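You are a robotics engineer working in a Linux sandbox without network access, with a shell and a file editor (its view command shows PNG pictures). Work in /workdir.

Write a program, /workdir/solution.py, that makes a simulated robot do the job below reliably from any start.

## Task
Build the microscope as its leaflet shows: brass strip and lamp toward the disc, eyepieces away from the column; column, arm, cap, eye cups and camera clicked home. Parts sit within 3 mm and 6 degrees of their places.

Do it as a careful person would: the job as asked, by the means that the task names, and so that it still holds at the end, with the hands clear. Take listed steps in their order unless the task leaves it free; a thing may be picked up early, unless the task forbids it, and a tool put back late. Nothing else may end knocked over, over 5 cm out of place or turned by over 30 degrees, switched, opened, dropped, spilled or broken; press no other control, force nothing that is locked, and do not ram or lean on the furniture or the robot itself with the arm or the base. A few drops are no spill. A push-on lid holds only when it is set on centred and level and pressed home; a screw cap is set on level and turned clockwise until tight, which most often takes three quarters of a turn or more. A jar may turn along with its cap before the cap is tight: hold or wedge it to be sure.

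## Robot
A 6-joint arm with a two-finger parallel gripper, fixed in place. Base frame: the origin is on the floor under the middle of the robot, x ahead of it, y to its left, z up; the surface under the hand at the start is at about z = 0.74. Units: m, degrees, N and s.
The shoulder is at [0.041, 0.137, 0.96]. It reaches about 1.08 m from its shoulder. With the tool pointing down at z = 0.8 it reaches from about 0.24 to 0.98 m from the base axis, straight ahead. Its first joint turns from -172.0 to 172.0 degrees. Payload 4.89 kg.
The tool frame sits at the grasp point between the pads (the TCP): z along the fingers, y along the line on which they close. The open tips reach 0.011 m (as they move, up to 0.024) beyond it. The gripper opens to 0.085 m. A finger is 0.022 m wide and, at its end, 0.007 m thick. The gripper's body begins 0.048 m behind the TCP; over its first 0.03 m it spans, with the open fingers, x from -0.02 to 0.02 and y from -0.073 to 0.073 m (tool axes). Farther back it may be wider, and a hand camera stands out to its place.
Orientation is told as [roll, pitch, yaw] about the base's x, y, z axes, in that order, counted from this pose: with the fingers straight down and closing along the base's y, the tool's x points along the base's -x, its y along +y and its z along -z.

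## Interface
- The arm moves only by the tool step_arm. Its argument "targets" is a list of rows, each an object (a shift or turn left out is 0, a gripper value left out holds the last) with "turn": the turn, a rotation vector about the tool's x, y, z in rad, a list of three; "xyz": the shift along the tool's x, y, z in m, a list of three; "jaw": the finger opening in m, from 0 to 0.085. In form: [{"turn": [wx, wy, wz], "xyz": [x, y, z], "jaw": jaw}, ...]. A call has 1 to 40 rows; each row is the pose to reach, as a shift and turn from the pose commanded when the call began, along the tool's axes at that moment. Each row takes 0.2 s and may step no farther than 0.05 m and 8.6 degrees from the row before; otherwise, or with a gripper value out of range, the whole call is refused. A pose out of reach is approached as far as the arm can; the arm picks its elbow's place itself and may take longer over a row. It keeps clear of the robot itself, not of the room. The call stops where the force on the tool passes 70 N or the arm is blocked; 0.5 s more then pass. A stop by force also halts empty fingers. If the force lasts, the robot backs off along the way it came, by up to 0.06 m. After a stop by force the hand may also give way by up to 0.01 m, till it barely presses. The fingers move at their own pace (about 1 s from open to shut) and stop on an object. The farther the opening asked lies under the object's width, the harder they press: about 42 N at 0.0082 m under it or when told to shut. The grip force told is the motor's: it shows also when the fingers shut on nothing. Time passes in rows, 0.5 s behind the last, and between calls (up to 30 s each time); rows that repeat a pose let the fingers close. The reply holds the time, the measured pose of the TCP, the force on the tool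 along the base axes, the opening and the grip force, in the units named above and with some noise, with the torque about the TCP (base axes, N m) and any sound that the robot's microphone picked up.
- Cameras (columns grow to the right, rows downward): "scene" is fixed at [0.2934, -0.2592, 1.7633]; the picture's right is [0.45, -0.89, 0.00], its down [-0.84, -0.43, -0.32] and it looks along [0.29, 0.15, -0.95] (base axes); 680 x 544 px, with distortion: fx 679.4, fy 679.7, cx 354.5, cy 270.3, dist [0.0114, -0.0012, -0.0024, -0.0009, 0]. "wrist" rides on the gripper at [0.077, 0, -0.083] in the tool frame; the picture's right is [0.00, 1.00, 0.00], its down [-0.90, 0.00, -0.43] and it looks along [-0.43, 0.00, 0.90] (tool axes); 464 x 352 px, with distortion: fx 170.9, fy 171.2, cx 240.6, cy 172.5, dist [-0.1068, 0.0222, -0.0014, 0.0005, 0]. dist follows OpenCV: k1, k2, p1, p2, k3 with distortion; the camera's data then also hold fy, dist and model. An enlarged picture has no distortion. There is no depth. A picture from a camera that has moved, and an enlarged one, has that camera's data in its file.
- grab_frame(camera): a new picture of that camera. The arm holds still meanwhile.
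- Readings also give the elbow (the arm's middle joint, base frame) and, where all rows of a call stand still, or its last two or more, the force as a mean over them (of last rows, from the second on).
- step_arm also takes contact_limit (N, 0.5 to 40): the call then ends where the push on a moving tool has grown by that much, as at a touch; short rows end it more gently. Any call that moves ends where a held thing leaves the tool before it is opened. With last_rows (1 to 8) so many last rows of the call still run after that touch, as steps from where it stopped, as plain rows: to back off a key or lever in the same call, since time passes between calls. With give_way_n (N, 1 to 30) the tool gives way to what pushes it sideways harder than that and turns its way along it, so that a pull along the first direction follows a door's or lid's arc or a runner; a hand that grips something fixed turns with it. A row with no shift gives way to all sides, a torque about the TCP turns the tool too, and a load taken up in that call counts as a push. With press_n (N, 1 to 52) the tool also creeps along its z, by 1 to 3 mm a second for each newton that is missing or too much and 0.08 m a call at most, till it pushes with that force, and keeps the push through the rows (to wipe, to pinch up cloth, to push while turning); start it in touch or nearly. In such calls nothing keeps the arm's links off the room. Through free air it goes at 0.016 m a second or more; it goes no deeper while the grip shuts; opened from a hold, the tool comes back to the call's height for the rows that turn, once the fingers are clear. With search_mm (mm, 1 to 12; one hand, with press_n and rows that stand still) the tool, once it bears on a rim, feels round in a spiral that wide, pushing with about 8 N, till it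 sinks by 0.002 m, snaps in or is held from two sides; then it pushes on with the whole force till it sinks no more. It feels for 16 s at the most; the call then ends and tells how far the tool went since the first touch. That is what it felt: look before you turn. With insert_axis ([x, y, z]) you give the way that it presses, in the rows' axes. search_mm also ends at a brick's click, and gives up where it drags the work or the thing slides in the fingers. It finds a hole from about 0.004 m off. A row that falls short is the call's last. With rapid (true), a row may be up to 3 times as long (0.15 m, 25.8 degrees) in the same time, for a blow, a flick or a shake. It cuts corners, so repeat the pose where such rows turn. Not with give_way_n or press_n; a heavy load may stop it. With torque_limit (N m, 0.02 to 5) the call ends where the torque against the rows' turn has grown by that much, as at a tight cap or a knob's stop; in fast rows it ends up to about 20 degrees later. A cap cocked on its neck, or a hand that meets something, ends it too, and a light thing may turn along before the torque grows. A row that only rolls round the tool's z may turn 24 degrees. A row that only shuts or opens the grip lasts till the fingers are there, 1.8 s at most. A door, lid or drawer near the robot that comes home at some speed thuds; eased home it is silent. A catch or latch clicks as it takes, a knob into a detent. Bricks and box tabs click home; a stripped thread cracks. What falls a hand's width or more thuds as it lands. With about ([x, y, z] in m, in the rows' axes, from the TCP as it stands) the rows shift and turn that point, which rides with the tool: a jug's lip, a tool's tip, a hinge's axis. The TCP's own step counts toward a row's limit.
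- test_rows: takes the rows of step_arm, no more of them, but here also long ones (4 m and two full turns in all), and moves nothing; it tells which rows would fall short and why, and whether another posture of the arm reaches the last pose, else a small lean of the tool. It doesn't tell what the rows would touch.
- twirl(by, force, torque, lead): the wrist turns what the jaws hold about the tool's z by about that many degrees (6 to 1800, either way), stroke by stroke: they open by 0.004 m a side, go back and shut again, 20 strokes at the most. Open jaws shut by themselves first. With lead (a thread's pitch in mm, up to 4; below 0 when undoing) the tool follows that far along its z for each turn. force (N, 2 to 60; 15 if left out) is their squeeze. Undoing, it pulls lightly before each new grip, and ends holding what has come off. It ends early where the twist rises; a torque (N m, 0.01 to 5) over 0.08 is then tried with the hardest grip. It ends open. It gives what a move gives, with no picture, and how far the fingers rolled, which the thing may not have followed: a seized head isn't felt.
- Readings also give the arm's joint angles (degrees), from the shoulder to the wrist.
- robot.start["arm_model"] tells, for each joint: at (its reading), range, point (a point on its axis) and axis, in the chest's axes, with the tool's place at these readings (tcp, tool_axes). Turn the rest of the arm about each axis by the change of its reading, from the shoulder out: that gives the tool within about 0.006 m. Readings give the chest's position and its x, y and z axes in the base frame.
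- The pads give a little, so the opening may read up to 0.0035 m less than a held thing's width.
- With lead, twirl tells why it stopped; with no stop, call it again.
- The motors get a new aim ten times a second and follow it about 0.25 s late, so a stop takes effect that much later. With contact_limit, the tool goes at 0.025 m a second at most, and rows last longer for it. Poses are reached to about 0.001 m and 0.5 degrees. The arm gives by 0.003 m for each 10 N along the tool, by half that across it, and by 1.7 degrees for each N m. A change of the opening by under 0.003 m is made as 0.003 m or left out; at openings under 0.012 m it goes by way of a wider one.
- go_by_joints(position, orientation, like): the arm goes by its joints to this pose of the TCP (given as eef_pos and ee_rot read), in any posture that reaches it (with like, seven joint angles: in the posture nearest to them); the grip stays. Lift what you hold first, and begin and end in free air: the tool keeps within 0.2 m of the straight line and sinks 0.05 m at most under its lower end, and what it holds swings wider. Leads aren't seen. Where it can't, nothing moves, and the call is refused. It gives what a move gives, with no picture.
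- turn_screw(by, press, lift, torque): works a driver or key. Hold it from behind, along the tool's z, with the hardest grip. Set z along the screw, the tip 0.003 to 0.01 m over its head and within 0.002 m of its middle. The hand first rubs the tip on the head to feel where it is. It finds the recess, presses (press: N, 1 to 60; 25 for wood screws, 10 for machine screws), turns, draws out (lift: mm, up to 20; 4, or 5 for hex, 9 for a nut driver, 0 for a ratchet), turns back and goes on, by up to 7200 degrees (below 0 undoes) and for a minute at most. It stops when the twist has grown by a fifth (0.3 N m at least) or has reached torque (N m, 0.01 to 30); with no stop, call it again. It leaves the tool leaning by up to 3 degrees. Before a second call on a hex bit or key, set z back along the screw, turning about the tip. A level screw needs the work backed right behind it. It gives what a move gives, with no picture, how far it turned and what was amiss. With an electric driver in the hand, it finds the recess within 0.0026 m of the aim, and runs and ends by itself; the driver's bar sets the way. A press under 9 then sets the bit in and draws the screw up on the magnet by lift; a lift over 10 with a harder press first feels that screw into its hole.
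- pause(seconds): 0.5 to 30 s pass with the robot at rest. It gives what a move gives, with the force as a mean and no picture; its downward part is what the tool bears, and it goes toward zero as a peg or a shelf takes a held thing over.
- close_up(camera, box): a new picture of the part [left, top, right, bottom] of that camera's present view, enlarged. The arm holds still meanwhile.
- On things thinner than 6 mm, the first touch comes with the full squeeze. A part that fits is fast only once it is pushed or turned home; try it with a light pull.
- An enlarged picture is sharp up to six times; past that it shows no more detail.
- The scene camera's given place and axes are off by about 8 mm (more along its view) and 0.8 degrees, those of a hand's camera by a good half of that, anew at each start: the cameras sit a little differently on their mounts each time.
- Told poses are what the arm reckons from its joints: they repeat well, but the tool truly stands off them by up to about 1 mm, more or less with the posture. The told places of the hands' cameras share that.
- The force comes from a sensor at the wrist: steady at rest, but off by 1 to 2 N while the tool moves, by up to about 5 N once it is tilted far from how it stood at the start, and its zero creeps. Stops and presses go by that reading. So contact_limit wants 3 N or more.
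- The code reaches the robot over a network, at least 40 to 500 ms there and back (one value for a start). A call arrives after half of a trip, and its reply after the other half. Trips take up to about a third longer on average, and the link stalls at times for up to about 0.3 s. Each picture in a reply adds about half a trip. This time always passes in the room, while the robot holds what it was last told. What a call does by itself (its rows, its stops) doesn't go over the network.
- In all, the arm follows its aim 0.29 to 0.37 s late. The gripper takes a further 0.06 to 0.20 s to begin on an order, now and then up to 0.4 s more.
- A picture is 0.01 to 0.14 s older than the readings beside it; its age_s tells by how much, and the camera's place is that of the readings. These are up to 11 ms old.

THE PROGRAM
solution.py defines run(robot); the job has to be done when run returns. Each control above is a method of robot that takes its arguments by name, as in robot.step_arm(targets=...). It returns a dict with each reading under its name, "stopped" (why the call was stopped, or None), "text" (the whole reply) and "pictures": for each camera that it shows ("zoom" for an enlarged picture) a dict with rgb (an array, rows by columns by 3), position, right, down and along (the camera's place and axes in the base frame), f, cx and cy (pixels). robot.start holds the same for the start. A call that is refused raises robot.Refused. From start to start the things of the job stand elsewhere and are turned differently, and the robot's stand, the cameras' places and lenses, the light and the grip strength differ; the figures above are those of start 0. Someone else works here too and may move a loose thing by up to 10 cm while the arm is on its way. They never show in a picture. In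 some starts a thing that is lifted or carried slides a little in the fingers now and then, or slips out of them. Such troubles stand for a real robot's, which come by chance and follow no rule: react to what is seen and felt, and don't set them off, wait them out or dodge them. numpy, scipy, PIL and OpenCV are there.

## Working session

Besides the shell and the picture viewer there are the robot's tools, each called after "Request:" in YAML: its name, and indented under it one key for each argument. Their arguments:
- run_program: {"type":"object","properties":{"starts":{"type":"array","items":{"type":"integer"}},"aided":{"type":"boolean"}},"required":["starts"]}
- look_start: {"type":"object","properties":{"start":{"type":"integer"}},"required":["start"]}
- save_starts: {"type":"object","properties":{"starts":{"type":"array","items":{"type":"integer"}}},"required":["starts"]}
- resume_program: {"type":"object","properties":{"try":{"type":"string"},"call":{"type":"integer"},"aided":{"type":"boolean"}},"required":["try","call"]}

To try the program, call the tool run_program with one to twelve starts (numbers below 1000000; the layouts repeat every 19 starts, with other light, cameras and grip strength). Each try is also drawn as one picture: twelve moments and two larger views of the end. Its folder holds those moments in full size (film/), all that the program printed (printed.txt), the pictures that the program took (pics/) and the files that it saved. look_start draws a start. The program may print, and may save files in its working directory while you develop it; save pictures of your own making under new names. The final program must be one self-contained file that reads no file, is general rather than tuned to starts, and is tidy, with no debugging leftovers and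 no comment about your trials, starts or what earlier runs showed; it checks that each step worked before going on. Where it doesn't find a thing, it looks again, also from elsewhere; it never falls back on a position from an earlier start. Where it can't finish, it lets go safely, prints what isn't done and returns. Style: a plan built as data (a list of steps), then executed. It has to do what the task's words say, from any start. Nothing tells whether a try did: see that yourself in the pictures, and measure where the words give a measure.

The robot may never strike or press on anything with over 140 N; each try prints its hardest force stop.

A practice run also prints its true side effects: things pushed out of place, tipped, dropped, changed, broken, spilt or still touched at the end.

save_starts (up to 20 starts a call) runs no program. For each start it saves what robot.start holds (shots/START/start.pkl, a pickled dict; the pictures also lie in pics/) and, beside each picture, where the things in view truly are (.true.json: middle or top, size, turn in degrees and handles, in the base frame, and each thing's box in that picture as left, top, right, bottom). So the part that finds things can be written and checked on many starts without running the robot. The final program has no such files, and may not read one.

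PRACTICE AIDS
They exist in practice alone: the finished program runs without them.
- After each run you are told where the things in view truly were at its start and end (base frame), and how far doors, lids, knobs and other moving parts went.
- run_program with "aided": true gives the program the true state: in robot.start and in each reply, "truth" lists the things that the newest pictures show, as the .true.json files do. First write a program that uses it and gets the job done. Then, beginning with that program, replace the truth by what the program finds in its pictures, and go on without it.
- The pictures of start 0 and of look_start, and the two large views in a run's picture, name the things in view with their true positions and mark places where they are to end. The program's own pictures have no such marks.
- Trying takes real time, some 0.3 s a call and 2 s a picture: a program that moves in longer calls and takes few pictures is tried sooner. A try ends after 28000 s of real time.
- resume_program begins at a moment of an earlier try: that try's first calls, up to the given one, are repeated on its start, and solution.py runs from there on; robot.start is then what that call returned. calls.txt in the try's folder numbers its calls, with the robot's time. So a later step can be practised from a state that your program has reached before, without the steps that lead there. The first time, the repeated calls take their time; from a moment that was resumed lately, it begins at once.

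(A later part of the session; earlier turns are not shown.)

View /workdir/tmp/a.png

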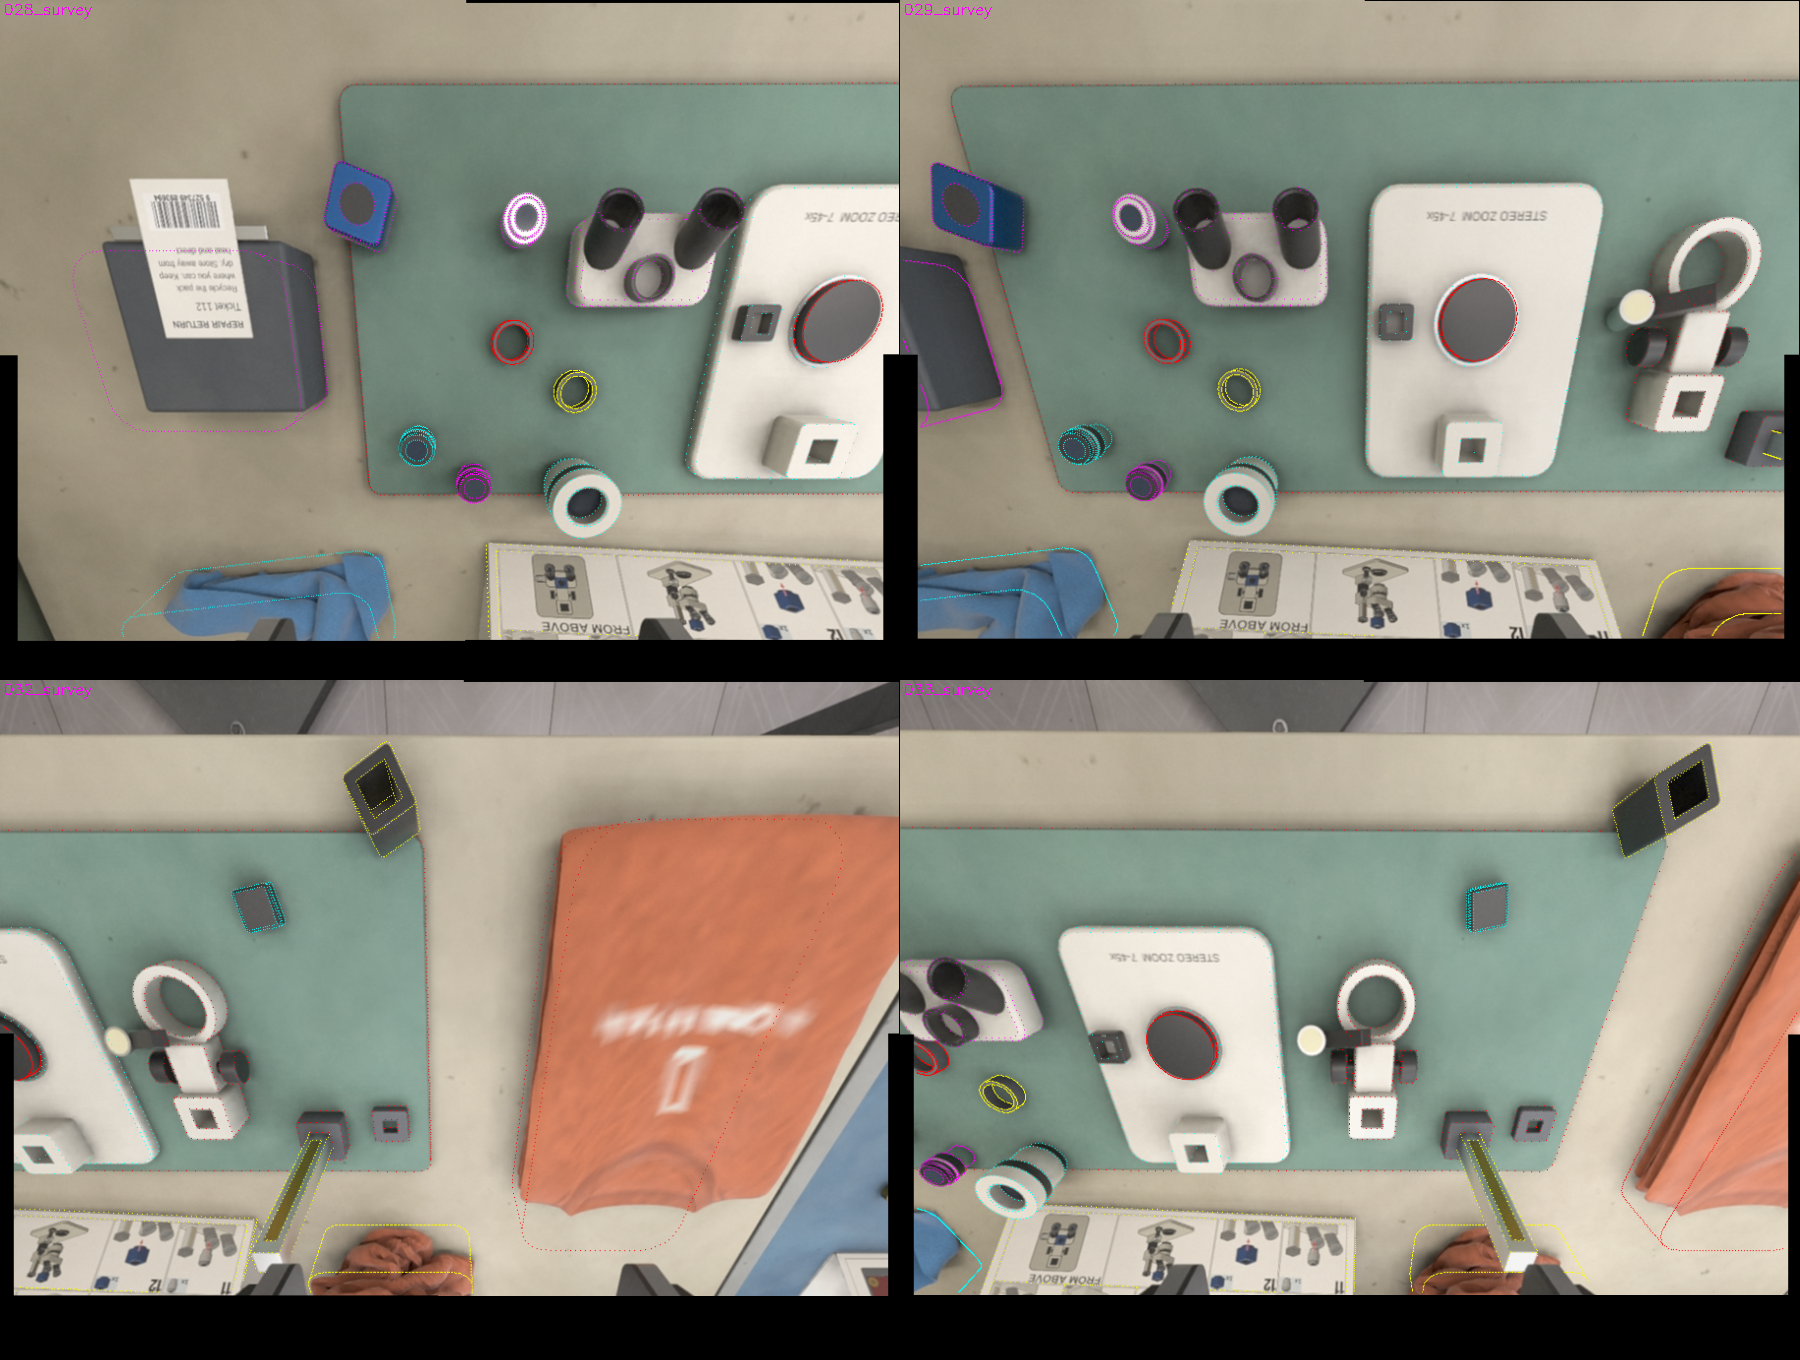

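```bash
cd /workdir && grep -v "find " runs/025_start17/log.txt | tail -60 | cut -c1-220; cat runs/025_start17/printed.txt | tail -30
```

```text
[ 764.4]   travel top 1.08 miss [ 0.12 0.69 -0.4 ][-0.1 -0.  0.1]
[ 768.8]   travel top 1.08 miss [-1.27 0.19 0.2 ][-0.  0.3 0.1]
[ 772.8]   travel top 1.08 miss [ 0.64 -0.01 0.7 ][ 0.1 -0.2 -0.1]
[ 777.1]   travel top 1.081 miss [-0.54 -0.21 -0.2 ][-0.2 -0.1 -0.1]
[ 777.1]     refit near 0.77 [ 0.01 0.  -0.01][ 0.  -0.  -0.02] far 0.77 [ 0.01 0.  -0.01][ 0.  -0.  -0.02]
[ 810.7]   travel top 1.08 miss [-0.14 -0.09 0. ][ 0.1 -0.1  0.32]
[ 814.8]   travel top 1.08 miss [-0.6 -0.19 -0.6 ][0.1 0.3 0.12]
[ 819.4]   travel top 1.08 miss [-1.22 -0.09 0.9 ][ 0.  0.1 -0.4]
[ 823.9]   travel top 1.081 miss [0.11 0.21 0.8 ][-0.1 -0.  0.08]
[ 823.9] MISHAP no lamp is to be seen
[ 857.5]   travel top 1.081 miss [ 0.52 0.09 -0.2 ][ 0. -0.3 0.1]
[ 861.5]   travel top 1.08 miss [-0.47 -0.21 0.4 ][0.2 0.1 0.1]
[ 865.8]   travel top 1.08 miss [ 1.14 0.19 -0.8 ][ 0.1 0.1 -0.3]
[ 869.8]   travel top 1.08 miss [-0.84 0.59 -0.7 ][-0.4 -0.2 0.2]
[ 869.8]     refit near 0.75 [ 0.06 0.04 -0.02][ 0.  -0.  0.02] far 0.75 [ 0.06 0.04 -0.01][ 0.  -0.  0.02]
[ 903.5]   travel top 1.08 miss [-0.44 -0.59 0.2 ][0.2 0.  0.04]
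[ 908.2]   travel top 1.08 miss [-0.4  0.11 -0.1 ][-0.1 -0.1  0.08]
[ 912.4]   travel top 1.08 miss [-0.82 -0.49 -0.1 ][0.1 0.2 0.02]
[ 916.6]   travel top 1.08 miss [-0.79 -0.29 -0.1 ][ 0.1 -0.1 -0.38]
[ 916.6] MISHAP no lamp is to be seen
[ 949.8]   travel top 1.08 miss [0.22 1.59 0. ][-0.2 0.3 0.1]
[ 953.4]   travel top 1.08 miss [-0.87 -0.51 0.1 ][-0.2 -0.1 0.1]
[ 957.3]   travel top 1.08 miss [0.14 0.29 1. ][ 0.3 -0.3 -0.3]
[ 961.3]   travel top 1.081 miss [-1.04 -0.11 0.1 ][0.1 0.1 0.3]
[ 961.3]     refit near 0.75 [-0.14 -0.04 -0.01][ 0.  -0.  -0.03] far 0.75 [-0.14 -0.04 -0.01][ 0.  -0.  -0.03]
[ 994.6]   travel top 1.08 miss [ 0.06 -0.09 -0.4 ][-0.1 -0.1 -0.02]
[ 999.2]   travel top 1.08 miss [-0.1  0.11 0.2 ][0.1 0.  0.32]
[1004.0]   travel top 1.08 miss [-1.12 -0.19 1. ][-0. -0. -0.4]
[1008.5]   travel top 1.081 miss [0.21 0.01 0.7 ][-0.29 0.3 -0.06]
[1008.5] MISHAP no lamp is to be seen
[1042.2]   travel top 1.081 miss [0.02 0.69 0.4 ][ 0. -0.1 0.4]
[1046.4]   travel top 1.08 miss [ 0.83 -0.31 0.9 ][ 0.1 -0. -0.5]
[1050.8]   travel top 1.081 miss [-0.86 0.29 -0.2 ][-0.1 -0.  0.2]
[1055.0]   travel top 1.08 miss [-0.44 -0.01 0.4 ][ 0.2 -0. -0.1]
[1055.0]     refit near 0.75 [ 0.18 0.01 -0.01][ 0.  -0.  -0.01] far 0.75 [ 0.18 0.01 -0.01][ 0.  -0.  -0.01]
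[1088.6]   travel top 1.08 miss [ 0.16 -0.49 0.5 ][-0.29 -0.  0.14]
[1093.1]   travel top 1.08 miss [-0.5 -0.19 -1.1 ][ 0.2 -0.1  0.14]
[1097.8]   travel top 1.08 miss [-0.72 -0.09 -0.2 ][ 0.1  0.1 -0.38]
[1102.3]   travel top 1.08 miss [1.31 0.01 0.2 ][ 0. -0.2 0.2]
[1102.3] MISHAP no lamp is to be seen
[1136.1]   travel top 1.08 miss [ 0.12 0.19 -0.5 ][-0.  0.1 0.1]
[1140.3]   travel top 1.08 miss [ 0.23 0.29 -0.2 ][-0.3 0.1 0.1]
[1144.3]   travel top 1.08 miss [-0.26 -0.01 0.2 ][ 0.2 -0.1 -0.4]
[1148.6]   travel top 1.08 miss [-0.14 -0.51 0.1 ][0.1 0. 0.6]
[1148.6]     refit near 0.76 [-0.06 0.07 -0.03][ 0.  -0.  0.01] far 0.76 [-0.06 0.08 -0.03][ 0.  -0.  0.01]
[1181.8]   travel top 1.08 miss [0.16 0.61 0.7 ][-0.1  0.  -0.22]
[1186.3]   travel top 1.081 miss [-0.2  0.31 -0.5 ][ 0.2 -0.1  0.04]
[1190.9]   travel top 1.08 miss [-0.82 -0.19 0.7 ][-0.2  0.4 -0.14]
[1195.5]   travel top 1.081 miss [-0.09 0.11 0. ][-0.1 -0.4 -0.02]
[1195.5]   plan 4.62 direct False started False grasp [-19.29   0.     2.83] [ 0.97 -0.    0.26] 0.014 pick [ 0.29  0.06 -0.95] put None
[1232.6]   travel top 1.08 miss [-1.  0.21 1.39][-0.06 0.14 0.11]
[1232.6]     refit near 0.54 [ 0.32 0.56 -0.32][1.93 0.33 0.15] far 0.56 [ 0.25 -0.31 -0.32][4.32 1.43 1.14]
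[1237.7]     refit near 0.42 [-0.05 0.06 1.1 ][ 1.43 -1.85 0.16] far 0.80 [ 0.29 0.25 -1.16][16.67 1.7  5.28]
[1240.1]   shut width 14.0 of 14.0 force 36.9 [ 0.6 -0.5 -0.7] miss [0.15 0.17 0.38][ 0.03 -0.33 0.04]
[1243.0]     refit near 0.84 [ 0.06 0.22 -0.09][-0.61 -0.14 1.29] far 0.83 [-2.62 0.59 2.59][-1.06 -1.38 0.77]
[1249.2]   travel top 0.865 miss [-0.46 0.26 0.1 ][ 0.02 -0.2 -0.3 ]
[1258.6]   plan 4.02 direct False started False grasp [-13.83   0.    22.01] [ 0.87 -0.    0.5 ] 0.014 pick [-0.13  0.28 -0.95] put None
[1264.0]   travel top 0.852 miss [-0.37 0.12 0.07][0.02 0.16 0.28]
[1264.0]     refit near 0.11 [ 0.37 -0.19 -0.04][-1.97 -0.63 3.43] far 0.17 [-1.33 4.16 -0.44][-3.6 -2.36 12.89]
[1264.0] MISHAP the lamp is no longer where it was
stage disc: the stage disc slipped out of the fingers
lamp: the lamp slipped out of the fingers
lamp: no lamp is to be seen
lamp: no lamp is to be seen
lamp: no lamp is to be seen
lamp: no lamp is to be seen
lamp: no lamp is to be seen
lamp: no lamp is to be seen
lamp: no lamp is to be seen
lamp: no lamp is to be seen
lamp: no lamp is to be seen
lamp: no lamp is to be seen
lamp: the lamp is no longer where it was
Stopped: the lamp could not be built in
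Not done: lamp, column, sleeve, focus arm, column cap, zoom body, head, left eyepiece, right eyepiece, left eye cup, right eye cup, head in line, camera adapter, camera, head still in line
```

```bash
cd /workdir && cat src/60_planning.py
```

```text
# ---------------------------------------------------------------------------
# Planning grasps and ways
# ---------------------------------------------------------------------------

HOVER = 0.06
STEEPEST_TOOL = 66
LEANS = sorted({*range(-180, 180, 15), -38, 38, -52, 52}, key=abs)
PUSHING_TURNS = [turn(Z, yaw) @ turn(Y, tilt) @ turn(Z, roll) @ TOOL_DOWN for tilt in (0, 25, 50)
                 for roll in ((0, 90, 180, 270) if tilt else (0,)) for yaw in range(0, 360, 45)]


class Obstacles:
    """The table and some (shape, pose) pairs."""

    def __init__(self, solids):
        self.solids = []
        for shape, place in solids:
            points = apply(place, shape.points)
            self.solids.append((shape, inverse(place), points.min(0), points.max(0)))

    def clearance(self, points, radii=0.0, horizon=0.03):
        """The distance of each point from the nearest obstacle, up to `horizon`."""
        radii = np.broadcast_to(radii, len(points))
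        nearest = np.minimum(points[:, 2] - TABLE - radii, horizon)
        reach = (radii + horizon)[:, None]
        first, last = (points - reach).min(0), (points + reach).max(0)
        for shape, back, low, high in self.solids:
            if (last > low).all() and (first < high).all():
                near = np.flatnonzero(((points > low - reach) & (points < high + reach)).all(1))
                nearest[near] = np.minimum(nearest[near], shape.clearance(apply(back, points[near])) - radii[near])
        return nearest


@dataclass
class Grasp:
    """The tool's pose in a part's frame, and the part's width there."""
    tool: np.ndarray
    width: float
    cost: float

    @property
    def opening(self):
        return min(self.width + 0.013, OPEN)

    @property
    def release(self):
        return min(self.width + 0.009, OPEN)


@dataclass
class Goal:
    """A pose for a part, which it reaches against the direction `out` over the distance `way`."""
    place: np.ndarray
    out: np.ndarray
    way: float
    cost: float = 0.0

    @property
    def mouth(self):
        return self.place[:3, 3] + self.way * self.out


@dataclass
class Choice:
    cost: float = np.inf
    thing: Thing = None
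    grasp: Grasp = None
    goal: Goal = None


def backed(tool, distance):
    return tool @ shift(z=-distance)


@functools.lru_cache(None)
def grips_of(kind):
    """(site, lean, tool pose in the part's frame) for all ways to close on a kind."""
    return [(site, lean, at(*site.point) @ turn(Z, site.across) @ turn(Y, -site.slope) @ turn(X, lean)
             @ turn(Z, 90 + flip) @ TOOL_DOWN @ shift(z=site.bite * MM - tip_of(site.width * MM)))
            for site, lean, flip in itertools.product(kind.sites, LEANS, (0, 180))]


class Planner:
    """Finds a grasp that suits both the place where a thing lies and one of its goals.
    Unless it is `strict`, the hand may brush against cloth."""

    def __init__(self, kinematics, scene, thing, strict=True, failed_picks=()):
        self.kinematics, self.scene, self.thing, self.failed_picks = kinematics, scene, thing, failed_picks
        behind = [(BEHIND_LEAFLET, place) for _, place in scene.leaflet]
        self.obstacles = Obstacles(scene.solids(thing) + behind + (scene.clutter if strict else scene.firm_clutter))
        self.known, self.slack = {}, 0.0

    def recall(self, key, work_out):
            self.known[key] = work_out()

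    def cramp(self, tools, jaw):
        """A cost for how near the robot comes to obstacles and to its limits in these poses."""
        points, worst = hand_points(round(jaw / MM)), 0.0
        for tool in tools:
            room, balls = self.kinematics.solve(tool)
            if room < 4:
                return np.inf
            gaps = self.obstacles.clearance(apply(tool, points)) / MM
            tips, hand = gaps[:PAD_POINTS].min(), gaps[PAD_POINTS:].min()
            arm = self.obstacles.clearance(balls[:, :3], balls[:, 3]).min() / MM
            if min(tips - 1, hand - 2, arm - 3) < -self.slack:
                return np.inf
            worst = max(worst, 1.5 * ramp(tips, 4, 0) + 1.5 * ramp(hand, 12, 0) + ramp(arm, 25, 0) + ramp(room, 20, 0))
        return worst

    def grasps(self):
        """The grasps that point down far enough where the thing lies, with the tips clear of the floor."""
        place, found = self.thing.place, []
        for site, lean, tool in grips_of(self.thing.kind):
            world = place @ tool
            if world[2, 2] > -np.cos(np.radians(STEEPEST_TOOL)) or abs(world[2, 1]) > np.sin(np.radians(32)):
                continue
            tilt, slope = np.degrees([np.arccos(min(-world[2, 2], 1)), np.arcsin(abs(world[2, 1]))])
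            tips = apply(world, hand_points(round(site.width))[:PAD_POINTS])
            lift = max(0.0, (self.scene.floor(tips) + 2 * MM - tips[:, 2]).max())
            if lift < 6 * MM:
                cost = site.cost + abs(lean) / 60 + (tilt / 50) ** 2 + slope / 10 + lift / (4 * MM)
                found.append(Grasp(inverse(place) @ moved(world, lift * Z), site.width * MM, cost))
        return sorted(found, key=lambda grasp: grasp.cost)

    def fits_hand(self, grasp):
        """Whether only the pads touch the thing, on the way in and when shut."""
        for back, jaw in ((0, grasp.width + 3 * MM), (0.012, grasp.opening), (0.03, grasp.opening)):
            points = apply(backed(grasp.tool, back), hand_points(round(jaw / MM)))
            if self.thing.shape.clearance(points).min() < 0.3 * MM:
                return False
        return True

    def hides_telltale(self, grasp):
        point, eye = self.thing.kind.telltale, apply(grasp.tool, EYE)
        if point is None:
            return False
        return self.thing.shape.hides(eye, np.array([point]) * MM + 0.008 * unit((eye[0], eye[1], 0)))[0]

    def pick_cost(self, grasp, lifts=(0.03, 0.08)):
        tool = self.thing.place @ grasp.tool
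        way_in = [backed(tool, back) for back in (0, 0.015, 0.035, HOVER)]
        cost = self.cramp(way_in + [moved(tool, up * Z) for up in lifts], grasp.opening)
        if cost == np.inf or not self.fits_hand(grasp):
            return np.inf
        for failed, flip in itertools.product(self.failed_picks, (0, 180)):
            cost += 2 * (np.abs(twist(inverse(tool) @ failed @ turn(Z, flip)) / np.repeat((0.02, 0.4), 3)).max() < 1)
        skin = apply(self.thing.place, self.thing.shape.surface(40))
        cost += 4 * self.blindness(backed(tool, HOVER), skin) + 3 * self.hides_telltale(grasp)
        return cost + abs(self.kinematics.roll(tool)) / 400

    def goal_cost(self, grasp, goal):
        tool = goal.place @ grasp.tool
        backs = np.r_[np.arange(0, goal.way, 0.02), goal.way, goal.way + 0.05]
        cost = self.cramp([moved(tool, back * goal.out) for back in backs], grasp.width)
        if cost < np.inf:
            cost = max(cost, self.cramp([backed(tool, back) for back in (0, 0.02, HOVER)], grasp.release))
        if cost < np.inf:
            hover = moved(tool, (goal.way + 0.015) * goal.out)
            rim = goal.mouth + 0.003 * goal.out + 0.012 * np.r_[goal.place[:3, :2].T, -goal.place[:3, :2].T]
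            cost += 2 * self.blindness(hover, rim) + ramp(angle_between(apply(hover, EYE) - goal.mouth, goal.out), 55, 85)
        return cost + (angle_between(tool[:3, 2], -Z) / 50) ** 2 + abs(self.kinematics.roll(tool)) / 400

    def blindness(self, tool, points):
        """The share of the points that other things hide from the hand camera."""
        eye = apply(tool, EYE)
        points, hidden = points + 0.01 * unit(eye - points), np.zeros(len(points), bool)
        for shape, place in self.scene.solids(self.thing):
            hidden |= shape.hides(apply(inverse(place), eye), apply(inverse(place), points))
        return hidden.mean()

    def best(self, goals, in_hand=None):
        """The cheapest choice of grasp and goal; with the grasp `in_hand`, of the goal alone."""
        choice, self.slack = Choice(), 2.0 if in_hand else 0.0
        for grasp in [in_hand] if in_hand else self.recall(self.thing.place.tobytes(), self.grasps):
            if grasp.cost >= choice.cost:
                break
            for goal in goals:
                tool = goal.place @ grasp.tool
                if tool[2, 2] > -np.cos(np.radians(STEEPEST_TOOL)):
                    continue
                cost = grasp.cost + goal.cost + (0 if in_hand else self.recall(id(grasp), lambda: self.pick_cost(grasp)))
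                if cost < choice.cost:
                    key = (np.round(tool[:3] * 500).astype(int).tobytes(), grasp.width)
                    cost += self.recall(key, lambda: self.goal_cost(grasp, goal))
                if cost < choice.cost:
                    choice = Choice(cost, self.thing, grasp, goal)
        return choice

    def cheapest(self, grasps=None, lifts=(0.03, 0.08)):
        """The cheapest choice of a grasp alone, without a goal."""
        choice = Choice()
        for grasp in grasps or self.grasps():
            cost = grasp.cost + self.pick_cost(grasp, lifts) if grasp.cost < choice.cost else np.inf
            if cost < choice.cost:
                choice = Choice(cost, self.thing, grasp)
        return choice

    def hold_in_place(self):
        """The cheapest grasp on a thing that is not to be lifted; None if there is none."""
        grasps = [Grasp(g.tool, g.width, g.cost + self.cramp([self.thing.place @ g.tool], g.width)) for g in self.grasps()]
        return self.cheapest(grasps, lifts=()).grasp

    def resting_goals(self, rest):
        """Goals that lay the thing down in the given turn where the board is free."""
        shape, goals = self.thing.shape, []
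        height = -((shape.points - shape.middle) @ rest[2, :3]).min()
        for spot in self.recall("spots", lambda: self.scene.free_spots(self.thing)):
            goals += [Goal(pose(spot + height * Z) @ turn(Z, angle) @ rest @ pose(-shape.middle), Z, 0.0)
                      for angle in range(0, 360, 30)]
        return goals

    def detour(self, goals):
        """A choice that lays the thing down in such a way that a second grasp can bring it to a goal;
        failing that, one that only gets it into the open."""
        thing, place = self.thing, self.thing.place
        for rest in (pose(), pose(rotation=place[:3, :3]), *thing.kind.rests):
            stops, spins = [], [pose()] if rest[2, 2] > 0.99 else thing.kind.twins()
            for stop in self.resting_goals(rest)[:12]:
                way_there = self.best([Goal(stop.place @ spin, Z, 0.0) for spin in spins])
                if way_there.grasp:
                    thing.place = stop.place
                    stops.append(Goal(way_there.goal.place, Z, 0.0, self.best(goals).cost))
                    thing.place = place
            choice = self.best([stop for stop in stops if stop.cost < np.inf])
            if choice.grasp:
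                return choice
        return self.cheapest()

    def shoves(self):
        """The shifts that the thing is free to make on its floor, first those after which it is easy to take."""
        thing, place, rated = self.thing, self.thing.place, []
        skin, grasps = apply(place, thing.shape.skin) + 2 * MM * Z, self.grasps()[:40]
        tightest = min(self.obstacles.clearance(skin).min(), 0) - 1.5 * MM
        for angle in range(0, 360, 20):
            for steps in range(1, 8):
                offset = steps * 0.01 * turn(Z, angle)[:3, 0]
                thing.place = moved(place, offset)
                if self.obstacles.clearance(skin + offset).min() < tightest or not self.scene.near_board(thing.middle):
                    break
                if steps in (2, 4, 7):
                    rated.append((min(self.cheapest(grasps).cost, 20) - steps / 10, offset))
        thing.place = place
        return [offset for _, offset in sorted(rated, key=lambda pair: pair[0])]

    def stroke(self):
        """The first and last tool pose of a push with shut fingers that frees the thing; None if there is none."""
        thing, points = self.thing, hand_points(0)
        heights, to_thing = apply(thing.place, thing.shape.points)[:, 2], inverse(thing.place)
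        for offset, share, turned in itertools.product(self.shoves(), (0.25, 0.7), PUSHING_TURNS):
            way, pads = unit(offset), apply(turned, points[:PAD_POINTS])
            tip = np.r_[thing.middle[:2], heights.min() + share * np.ptp(heights)]
            start = moved(turned, tip - pads[pads[:, 2].argmin()] * Z - tip_of(0) * turned[:3, 2] * (1, 1, 0))
            while thing.shape.clearance(apply(to_thing @ start, points[:PAD_POINTS])).min() < 3 * MM:
                start = moved(start, -2 * MM * way)
            way_in = [backed(start, back) for back in (0, 0.015, 0.035, HOVER)]
            end = moved(start, offset + 3 * MM * way)
            if (self.cramp([*way_in, *straight(start, end, 0.01), backed(end, 0.03), backed(end, HOVER)], 0) < np.inf
                    and min(thing.shape.clearance(apply(to_thing @ tool, points)).min() for tool in way_in) > MM):
                return start, end
        return None


def find_way(kinematics, obstacles, start, end, points):
    """Poses that go up, across and down from start to end, as low as the points on the tool allow."""
    lowest = max(start[2, 3], end[2, 3])
    for height in (*np.arange(lowest, 1.22, 0.02), max(lowest, 1.22)):
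        up, over = (moved(p, (height - p[2, 3]) * Z) for p in (start, end))
        across = kinematics.between(up, over, 0.015, 5)
        shares = np.linspace(0, 1, len(across) + 1)[1:]
        at_ends = [obstacles.clearance(apply(p, points)).min() for p in (start, end)]
        length = np.linalg.norm(up[:3, 3] - over[:3, 3]) + 0.1 * np.linalg.norm(vector_of(inverse(up) @ over))
        for share, tool in zip(shares, across):
            wanted = min(0.02, at_ends[0] + 0.3 * share * length, at_ends[1] + 0.3 * (1 - share) * length) - 1e-6
            balls = kinematics.solve(tool)[1]
            if (obstacles.clearance(apply(tool, points)).min() < wanted
                    or obstacles.clearance(balls[:, :3], balls[:, 3]).min() < 0):
                break
        else:
            break
    legs = [(start, up), (up, over), (over, end)]
    return [p for a, b in legs if np.abs(a - b).max() > 1e-4 for p in (*kinematics.between(a, b, 0.04, 7), b)]
```

```bash
cd /workdir && cat dev/det.py | head -40; cat dev/v.py; cat dev/stress.py; cat dev/sub.py
```

```text
"""offline detection test: python3 dev/det.py run..."""
exec(open('/workdir/dev/v.py').read())
def dataset(run):
    s=int(run.split('start')[1]);sc=Scene()
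    if run.startswith('007'):
        fn=f'/workdir/tmp/ds_{run}.pkl';c,vs=load(s);c.green=np.array([85.0,120.0,102.0]);sv=vs[:4]
        if not os.path.exists(fn):
            sc.board=find_board(sv);f=sc.find_foot(sv,True)
            sc.foot.place=fit(FOOT.shape,f,spread(5,.3,.02,3),vs,blurs=(5,3,2,1,.5,0,0),count=400,calibrate=True)
            sc.fit_board(sv);sc.find_leaflet(sv[1],sv)
            pickle.dump((sc.board,sc.foot.place,[p for _,p in sc.leaflet],c.mount),open(fn,'wb'))
        sc.board,sc.foot.place,l,c.mount=pickle.load(open(fn,'rb'));sc.leaflet=[(LEAFLET,p) for p in l]
    else:
        sv=loadv(run,'v005','v006','v007','v008','v009','v010');sv=[v for v in sv if 'survey' in v.tag][:4];it=dict(sv[0].items)
        for v in sv: v.source=sv[0].source
        sc.board,sc.foot.place=it['BOARD'],it['FOOT'];sc.leaflet=[(LEAFLET,it['LEAFLET'])] if 'LEAFLET' in it else []
    return s,sc,sv
def errors(s,sc):
    tr=truth(s);out=[]
    for t in sc.things:
        if t.place is None: out.append('MISSING '+t.kind.name);continue
        x=min((x for k,x in tr if k is t.kind),key=lambda x:np.linalg.norm(t.middle-x['centre']))
        d=np.linalg.norm(t.middle-x['centre'])*1000;tl=angle_between(t.place[:3,2],Z);dy=(heading(t.place)-x['yaw']+180)%360-180
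        if d>2 or abs(tl-x['tilt'])>1.5 or (t.kind.sides==1 and abs(dy)>3): out.append(f"{t.kind.name} {d:.1f}mm tilt {tl:.1f}/{x['tilt']} dyaw {dy:.0f}")
    return out
if __name__=='__main__':
  for run in sys.argv[1:]:
    s,sc,sv=dataset(run);lines=[];log=lambda *a: lines.append(a);t0=time.time()
    col=[t for t in sc.things if t.kind is COLUMN][0];loose=sc.things[1:]
    sc.find_clutter(sv);sc.find(loose,sv,{col:[sc.board@COLUMN_HOLDER@turn(Z,a) for a in(0,90,180,270)]});t1=time.time()
    ev=[Evidence(v,3) for v in sv];o=[]
    for t in loose:
        if t.place is not None:
            su=support(t.shape,t.place,sv,sc.solids(t));q=likeness(t.shape,t.place,ev,sc.solids(t));o.append(f'{t.kind.name.split()[-1][:4]} {su*100:.0f}/{q*100:.0f}'+'?'*t.doubtful)
    open(f'/workdir/tmp/det_{run}.log','w').write('\n'.join(' '.join(map(str,l)) for l in lines))
    print(run,f'{t1-t0:.0f}s','leaflet' if sc.leaflet else 'NO LEAFLET',' '.join(o),'\n   ERR',errors(s,sc),flush=True)
"""views.pkl helpers and joint dimension fit (development only)"""
exec(open('/workdir/dev/off.py').read())
def loadv(run, *tags):
    out=[]
    with open(f'/workdir/runs/{run}/views.pkl','rb') as fh:
        while True:
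            try: name,rgb,known,f,centre,tool,jaw,mount,items=pickle.load(fh)
            except EOFError: break
            if tags and not any(t in name for t in tags): continue
            c=Cam();c.mount=mount;c.told_mount=mount;c.green=np.array([85.0,120.0,102.0])
            v=View([dict(rgb=rgb,f=f,cx=centre[0],cy=centre[1])],tool,jaw,c);v.known=known;v.tag=name;v.items=items;v.run=run;out.append(v)
    return out
def fitpar(build,par,free,views,doubt=spread(1.5,1.5,2,2),blurs=(1,.6,.4,.25,.15,0,0),others=lambda v:[],prior=1.0):
    par=dict(par);Ts=[v.items[0][1] for v in views];n=len(free)
    for blur in blurs:
        S=build(par);Sd=[build({**par,k:par[k]+0.02}) for k in free];rows=[]
        for v,T in zip(views,Ts):
            eye=apply(inverse(T),v.eye);e,P,D=S.outline(eye,500,lambda p:v.shows(apply(T,p)))
            s=Sighting(v,S,T,others(v),500,blur*MM);seen=~v.hidden(apply(T,P),others(v));e,P=e[seen],P[seen]
            a,b=S.points[S.edges[e,0]],S.points[S.edges[e,1]];fr=(np.linalg.norm(P-a,axis=1)/np.linalg.norm(b-a,axis=1))[:,None]
            Jp=np.array([(((S2.points[S.edges[e,0]]*(1-fr)+S2.points[S.edges[e,1]]*fr-P)@T[:3,:3].T)*s.gradient).sum(1)/0.02 for S2 in Sd]).T.reshape(len(P),n)
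            pv=T@pose(S.middle);rows.append((s,Jp,s.jacobian(pv)*doubt,pv))
        x=np.zeros(n+6*len(views))
        for _ in range(5):
            H=np.diag(np.r_[np.full(n,1/prior**2),np.ones(6*len(views))]);g=np.zeros(len(x))
            for i,(s,Jp,Jt,pv) in enumerate(rows):
                idx=np.r_[np.arange(n),n+6*i+np.arange(6)];J=np.c_[Jp,Jt];t,w=s.match(J@x[idx]);W=J.T*(w*s.weights/(1.2*s.blur)**2)
                H[np.ix_(idx,idx)]+=W@J;g[idx]+=W@t
            x=np.linalg.solve(H,g)
        for i,k in enumerate(free): par[k]+=x[i]
        Ts=[nudged(r[3],x[n+6*i:n+6*i+6]*doubt)@inverse(r[3])@T for i,(r,T) in enumerate(zip(rows,Ts))]
    sd=np.sqrt(np.diag(np.linalg.inv(H)));S=build(par)
    print(' '.join(f'{k}={par[k]:.2f}'+('?' if sd[i]>0.15 else '') for i,k in enumerate(free)))
    print('  support',np.array([support(S,T,[v],others(v)) for v,T in zip(views,Ts)]))
    return par,Ts
def crop(v,S,T,size=460,n=500):
    u=v.pixels(apply(T,S.points));lo=np.clip(u.min(0)-10,0,v.size-2).astype(int);hi=np.clip(u.max(0)+10,lo+2,v.size).astype(int)
    sc=size/max(hi-lo);im=(255*(np.clip(v.rgb,0,255)/255.)**.6).astype(np.uint8)[lo[1]:hi[1],lo[0]:hi[0]]
    im=cv2.resize(im,None,fx=sc,fy=sc,interpolation=cv2.INTER_CUBIC)
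    if n:
        P=apply(T,S.outline(apply(inverse(T),v.eye),n)[1])
        for x,y in np.round((v.pixels(P[~v.hidden(P,[])])-lo+.5)*sc-.5).astype(int):
            if 0<=y<im.shape[0] and 0<=x<im.shape[1]: im[y,x]=(255,0,0)
    return im


# practice harness: lets go of parts on the way
_travel, _explore = Job.travel, Job.explore
_S = {'dropped': set(), 'rng': None}
def _explore2(self):
    _S['rng'] = np.random.default_rng(int(self.arm.robot.start['pictures']['wrist']['rgb'].sum()) % 100000)
    _explore(self)
def _travel2(self, target, jaw=None):
    if self.held and id(self.held) not in _S['dropped']:
        _S['dropped'].add(id(self.held))
        if _S['rng'].random() < (1 if self.held.kind is CUP else 0.45):
            arm = self.arm
            way = find_way(arm.kinematics, Obstacles(self.scene.solids() + self.scene.clutter), arm.aim, target, self.moving_points(jaw))
            k = max(1, int(len(way) * _S['rng'].uniform(0.15, 0.9)))
            arm.follow(way[:k])
            w = self.grasp.width
            log('DROP', self.held.kind.name, k, len(way), self.held_middle * 1000)
            arm.set_jaw(min(w + 0.012, OPEN))
            self.check_hold()
    _travel(self, target, jaw)
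Job.travel, Job.explore = _travel2, _explore2
def sub(p,*pairs):
    p='/workdir/src/'+p;s=open(p).read()
    for a,b in zip(pairs[::2],pairs[1::2]):
        assert a in s,(p,a)
        s=s.replace(a,b)
    open(p,'w').write(s)
def cut(p,a,b,new):
    p='/workdir/src/'+p;s=open(p).read();i=s.index(a);j=len(s) if b is None else s.index(b,i)
    open(p,'w').write(s[:i]+new+s[j:])
```

```bash
cd /workdir && cat src/30_robot.py
```

```text
# ---------------------------------------------------------------------------
# The robot: hand, kinematics and motion
# ---------------------------------------------------------------------------

OPEN = 0.085
TOOL_DOWN = np.diag([-1.0, 1.0, -1.0, 1.0])
EYE = (0.077, 0, -0.083)
ROW_LIMIT = 40


def knuckle_of(jaw):
    """The joint of a finger with its link, as tool (y, z) in mm."""
    y = jaw / MM / 2 + 8
    return np.array([y, -79 + np.sqrt(60 ** 2 - (y - 13.2) ** 2)])


def tip_of(jaw):
    """How far the finger tips reach beyond the TCP."""
    return (knuckle_of(jaw)[1] + 43) * MM


def link(a, b, radius, half_x):
    """A bar with round ends between two points of the tool's y-z plane."""
    along = np.r_[0, unit(np.subtract(b, a))]
    place = pose(np.r_[0, np.add(a, b) / 2] * MM, np.c_[along, np.cross(X, along), X])
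    return block(np.linalg.norm(np.subtract(b, a)) / 2 + radius, radius, radius, -half_x, half_x, DARK, place=place)


@functools.lru_cache(None)
def fingers_shape(jaw_mm):
    half, tip, knuckle = jaw_mm / 2, tip_of(jaw_mm * MM) / MM, knuckle_of(jaw_mm * MM)
    lean = np.arctan2(knuckle[0] - 13.2, knuckle[1] + 79)
    crank = (30.6, -85.5) + 31.7 * np.array([np.cos(0.555 - lean), np.sin(0.555 - lean)])
    heel = knuckle + (18, -7)
    finger = [block(11, 3.5, 0, tip - 37.5, tip, DARK, place=at(0, half + 3.5)),
              block(7.5, 3.8, 0, tip - 43, tip - 6, DARK, place=at(0, half + 10.8)),
              link((13.2, -79), knuckle, 6.5, 17.5), link(knuckle, heel, 7, 13.5), link(heel, crank, 7, 13.5)]
    mirrored = [Loft(loft.rings, turn(Z, 180) @ loft.place) for loft in finger]
    palm = Loft([(0, 0, 0, -104, DARK), (19.5, 42, 3, -104, DARK), (19.5, 42, 3, -82, DARK),
                 (15, 17, 3, -48, DARK), (0, 0, 0, -48, DARK)])
    return Shape(*finger, *mirrored, palm)


HAND_BODY = Shape(
    lathe((0, -200, DARK), (39, -200, DARK), (39, -102, DARK), (0, -102, DARK)),
    block(11, 19, 0, -126, -84, DARK, place=at(-46)),
    block(14, 14, 0, -28, 1, DARK, place=at(77, 0, -83) @ turn(Y, -25.5)),
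    block(22, 7, 0, -7, 7, DARK, place=at(54, 0, -116) @ turn(Y, -20)))
PAD_POINTS = 96


@functools.lru_cache(None)
def hand_points(jaw_mm):
    """Points all over the hand, in the tool frame, those of the pads first."""
    shape, tip = fingers_shape(jaw_mm), tip_of(jaw_mm * MM)
    pads = [(x * MM, side * (jaw_mm / 2 + y) * MM, tip - z * MM) for side in (1, -1) for y in (0, 7)
            for x in (-11, -4, 4, 11) for z in (0, 6, 12, 19, 28, 37)]
    links = np.r_[shape.surface(800), HAND_BODY.surface(500)]
    return np.r_[pads, links[links[:, 2] < tip - 12 * MM]]


class Kinematics:
    """Closed-form joints of the arm, in the posture (elbow up, wrist unflipped) in which it starts."""

    def __init__(self, start):
        model = start["arm_model"]
        points, axes = np.array(model["point"]), np.array(model["axis"])
        side = axes[1]
        self.base = points[0] + start["chest position"]
        self.offset = (points[6] - points[0]) @ side
        flat = points - np.outer(points @ side, side)
        self.upper, self.fore = np.linalg.norm(flat[3] - flat[1]), np.linalg.norm(flat[4] - flat[3])
        centre = points[5] + axes[5] * ((points[6] - points[5]) @ axes[5])
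        self.wrist, self.tool = np.linalg.norm(centre - points[5]), np.linalg.norm(model["tcp"] - centre)
        self.ranges = np.array(model["range"])[[0, 1, 3, 4, 5, 6]]

    def _wrist_frame(self, position, pointing):
        centre = position - self.tool * pointing - self.base
        turned = np.arctan2(centre[1], centre[0]) - np.arcsin(min(1.0, self.offset / np.hypot(*centre[:2])))
        out, side = np.array([np.cos(turned), np.sin(turned), 0]), np.array([-np.sin(turned), np.cos(turned), 0])
        pitch = np.arctan2(-pointing @ out, -pointing[2])
        return centre, turned, out, side, pitch, np.cos(pitch) * out - np.sin(pitch) * Z

    def roll(self, tool):
        link_axis = self._wrist_frame(tool[:3, 3], tool[:3, 2])[-1]
        return np.degrees(np.arctan2(tool[:3, 0] @ np.cross(link_axis, tool[:3, 2]), -tool[:3, 0] @ link_axis))

    def with_roll(self, position, pointing, roll):
        x = -self._wrist_frame(position, pointing)[-1]
        return pose(position, np.c_[x, np.cross(pointing, x), pointing]) @ turn(Z, roll)

    def solve(self, tool):
        """(degrees left to the nearest limit, balls (x, y, z, radius) that cover wrist and forearm)."""
        centre, turned, out, side, pitch, link_axis = self._wrist_frame(tool[:3, 3], tool[:3, 2])
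        joint = centre - self.wrist * link_axis
        ahead, up = joint @ out, joint[2]
        cosine = (ahead ** 2 + up ** 2 - self.upper ** 2 - self.fore ** 2) / (2 * self.upper * self.fore)
        elbow = np.arccos(np.clip(cosine, -1, 1))
        shoulder = np.arctan2(ahead, up) - np.arctan2(self.fore * np.sin(elbow), self.upper + self.fore * np.cos(elbow))
        sideways = np.degrees(np.arcsin(np.clip(-tool[:3, 2] @ side, -1, 1)))
        joints = np.r_[np.degrees([turned, shoulder, elbow, shoulder + elbow - pitch]), 90 + sideways, self.roll(tool)]
        room = min((joints - self.ranges[:, 0]).min(), (self.ranges[:, 1] - joints).min(),
                   joints[2] - 14, 72 - abs(sideways), 215 - joints[3])
        bend = self.upper * (np.sin(shoulder) * out + np.cos(shoulder) * Z)
        end = joint - self.offset * side
        balls = [(centre, 0.06), (centre + 0.03 * link_axis, 0.05), (joint, 0.06), (joint - 0.05 * link_axis, 0.05),
                 (end, 0.06), ((end + joint) / 2, 0.05), *((end + (bend - end) * k / 5, 0.055) for k in range(1, 5))]
        return room, np.array([np.r_[self.base + point, radius] for point, radius in balls])

    def between(self, a, b, step=0.02, degrees=6.0):
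        """Poses from a to b, straight in place and even in the last joint; a itself is left out."""
        first, last = self.roll(a), self.roll(b)
        lean = vector_of(swing(a[:3, 2], b[:3, 2]))

        def pose_at(s):
            return self.with_roll(a[:3, 3] + s * (b[:3, 3] - a[:3, 3]), rotation_of(s * lean) @ a[:3, 2],
                                  first + s * (last - first))
        probes = [pose_at(s) for s in np.linspace(0, 1, 7)]
        fastest = 6 * max(np.degrees(np.linalg.norm(vector_of(inverse(p) @ q))) for p, q in zip(probes, probes[1:]))
        count = int(np.ceil(max(np.linalg.norm(b[:3, 3] - a[:3, 3]) / step, fastest / degrees, 1)))
        return [pose_at(k / count) for k in range(1, count + 1)]


def straight(a, b, step=0.02, degrees=6.0):
    """Poses from a to b by the shortest shift and turn; a itself is left out."""
    change = twist(inverse(a) @ b)
    count = int(np.ceil(max(np.linalg.norm(change[:3]) / step, np.degrees(np.linalg.norm(change[3:])) / degrees, 1)))
    return [nudged(a, change * k / count) for k in range(1, count + 1)]


class Arm:
    """Moves the tool through poses of the base frame. Rows count from the pose last commanded,
    which is reckoned along in `aim`."""

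    def __init__(self, robot):
        self.robot = robot
        self.kinematics = Kinematics(robot.start)
        self.reading = robot.start
        self.aim = self.tool
        self.clicks = 0

    @property
    def tool(self):
        turned = Rotation.from_euler("xyz", self.reading["ee_rot"], degrees=True).as_matrix()
        return pose(self.reading["eef_pos"], turned) @ TOOL_DOWN

    @property
    def jaw(self):
        return float(np.clip(self.reading["width"], 0, OPEN))

    @property
    def force(self):
        return np.array(self.reading["force"])

    @property
    def lost_hold(self):
        return "left the tool" in str(self.reading["stopped"]) or self.reading["finger_force"] < 2

    def _note(self, reading):
        self.reading = reading
        heard = reading["text"].partition("heard")[2]
        self.clicks += "snap" in heard or "click" in heard
        _DEV['t'] = reading['time']  #DEV
        extra = [l for l in reading['text'].split('\n') if l.split(':')[0] not in ('time', 'eef_pos', 'ee_rot', 'force', 'mean force', 'wrist_torque', 'width', 'finger_force', 'joint angles', 'elbow', 'chest position', 'chest axes') and 'joints allow' not in l and 'as much as was asked' not in l and l.strip()]  #DEV
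        if extra: log('      >>', ' / '.join(extra)[:300], self.force)  #DEV

    def follow(self, poses, jaw=None, **options):
        """Runs the poses as rows; tells whether they all ran."""
        for first in range(0, len(poses), ROW_LIMIT):
            part = poses[first:first + ROW_LIMIT]
            changes = [twist(inverse(self.aim) @ p) for p in part]
            rows = [{"xyz": c[:3].tolist(), "turn": c[3:].tolist(), **({} if jaw is None else {"jaw": float(jaw)})}
                    for c in changes]
            self._note(self.robot.step_arm(targets=rows, **options))
            if self.reading["stopped"] or "press_n" in options:
                self.aim = self.tool
                return not self.reading["stopped"]
            self.aim = part[-1]
        return True

    def slide(self, target, step=0.02, **options):
        return self.follow(straight(self.aim, target, step) + [target], **options)

    def advance(self, offset, step=0.02, **options):
        return self.slide(moved(self.aim, offset), step, **options)

    def sync(self, along=(0, 0, 0)):
        """Takes the measured pose for the aim, but for the little that it lags along the last move."""
        tool, along = self.tool, np.asarray(along, float)
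        self.aim = moved(tool, along * np.clip((self.aim - tool)[:3, 3] @ along, -0.7 * MM, 0.7 * MM))

    def press(self, direction, force, rows=8, **options):
        axis = (direction @ self.aim[:3, :3]).tolist()
        return self.follow([self.aim] * rows, press_n=force, insert_axis=axis, **options)

    def ease(self, direction):
        """Backs off till the tool hardly pushes along the direction."""
        for _ in range(4):
            push = -self.force @ direction
            if push > 5:
                self.follow([moved(self.aim, -direction * max(push * 0.25, 1.5) * MM)] * 4)

    def set_jaw(self, jaw):
        self.follow([self.aim] * 3, jaw)
```

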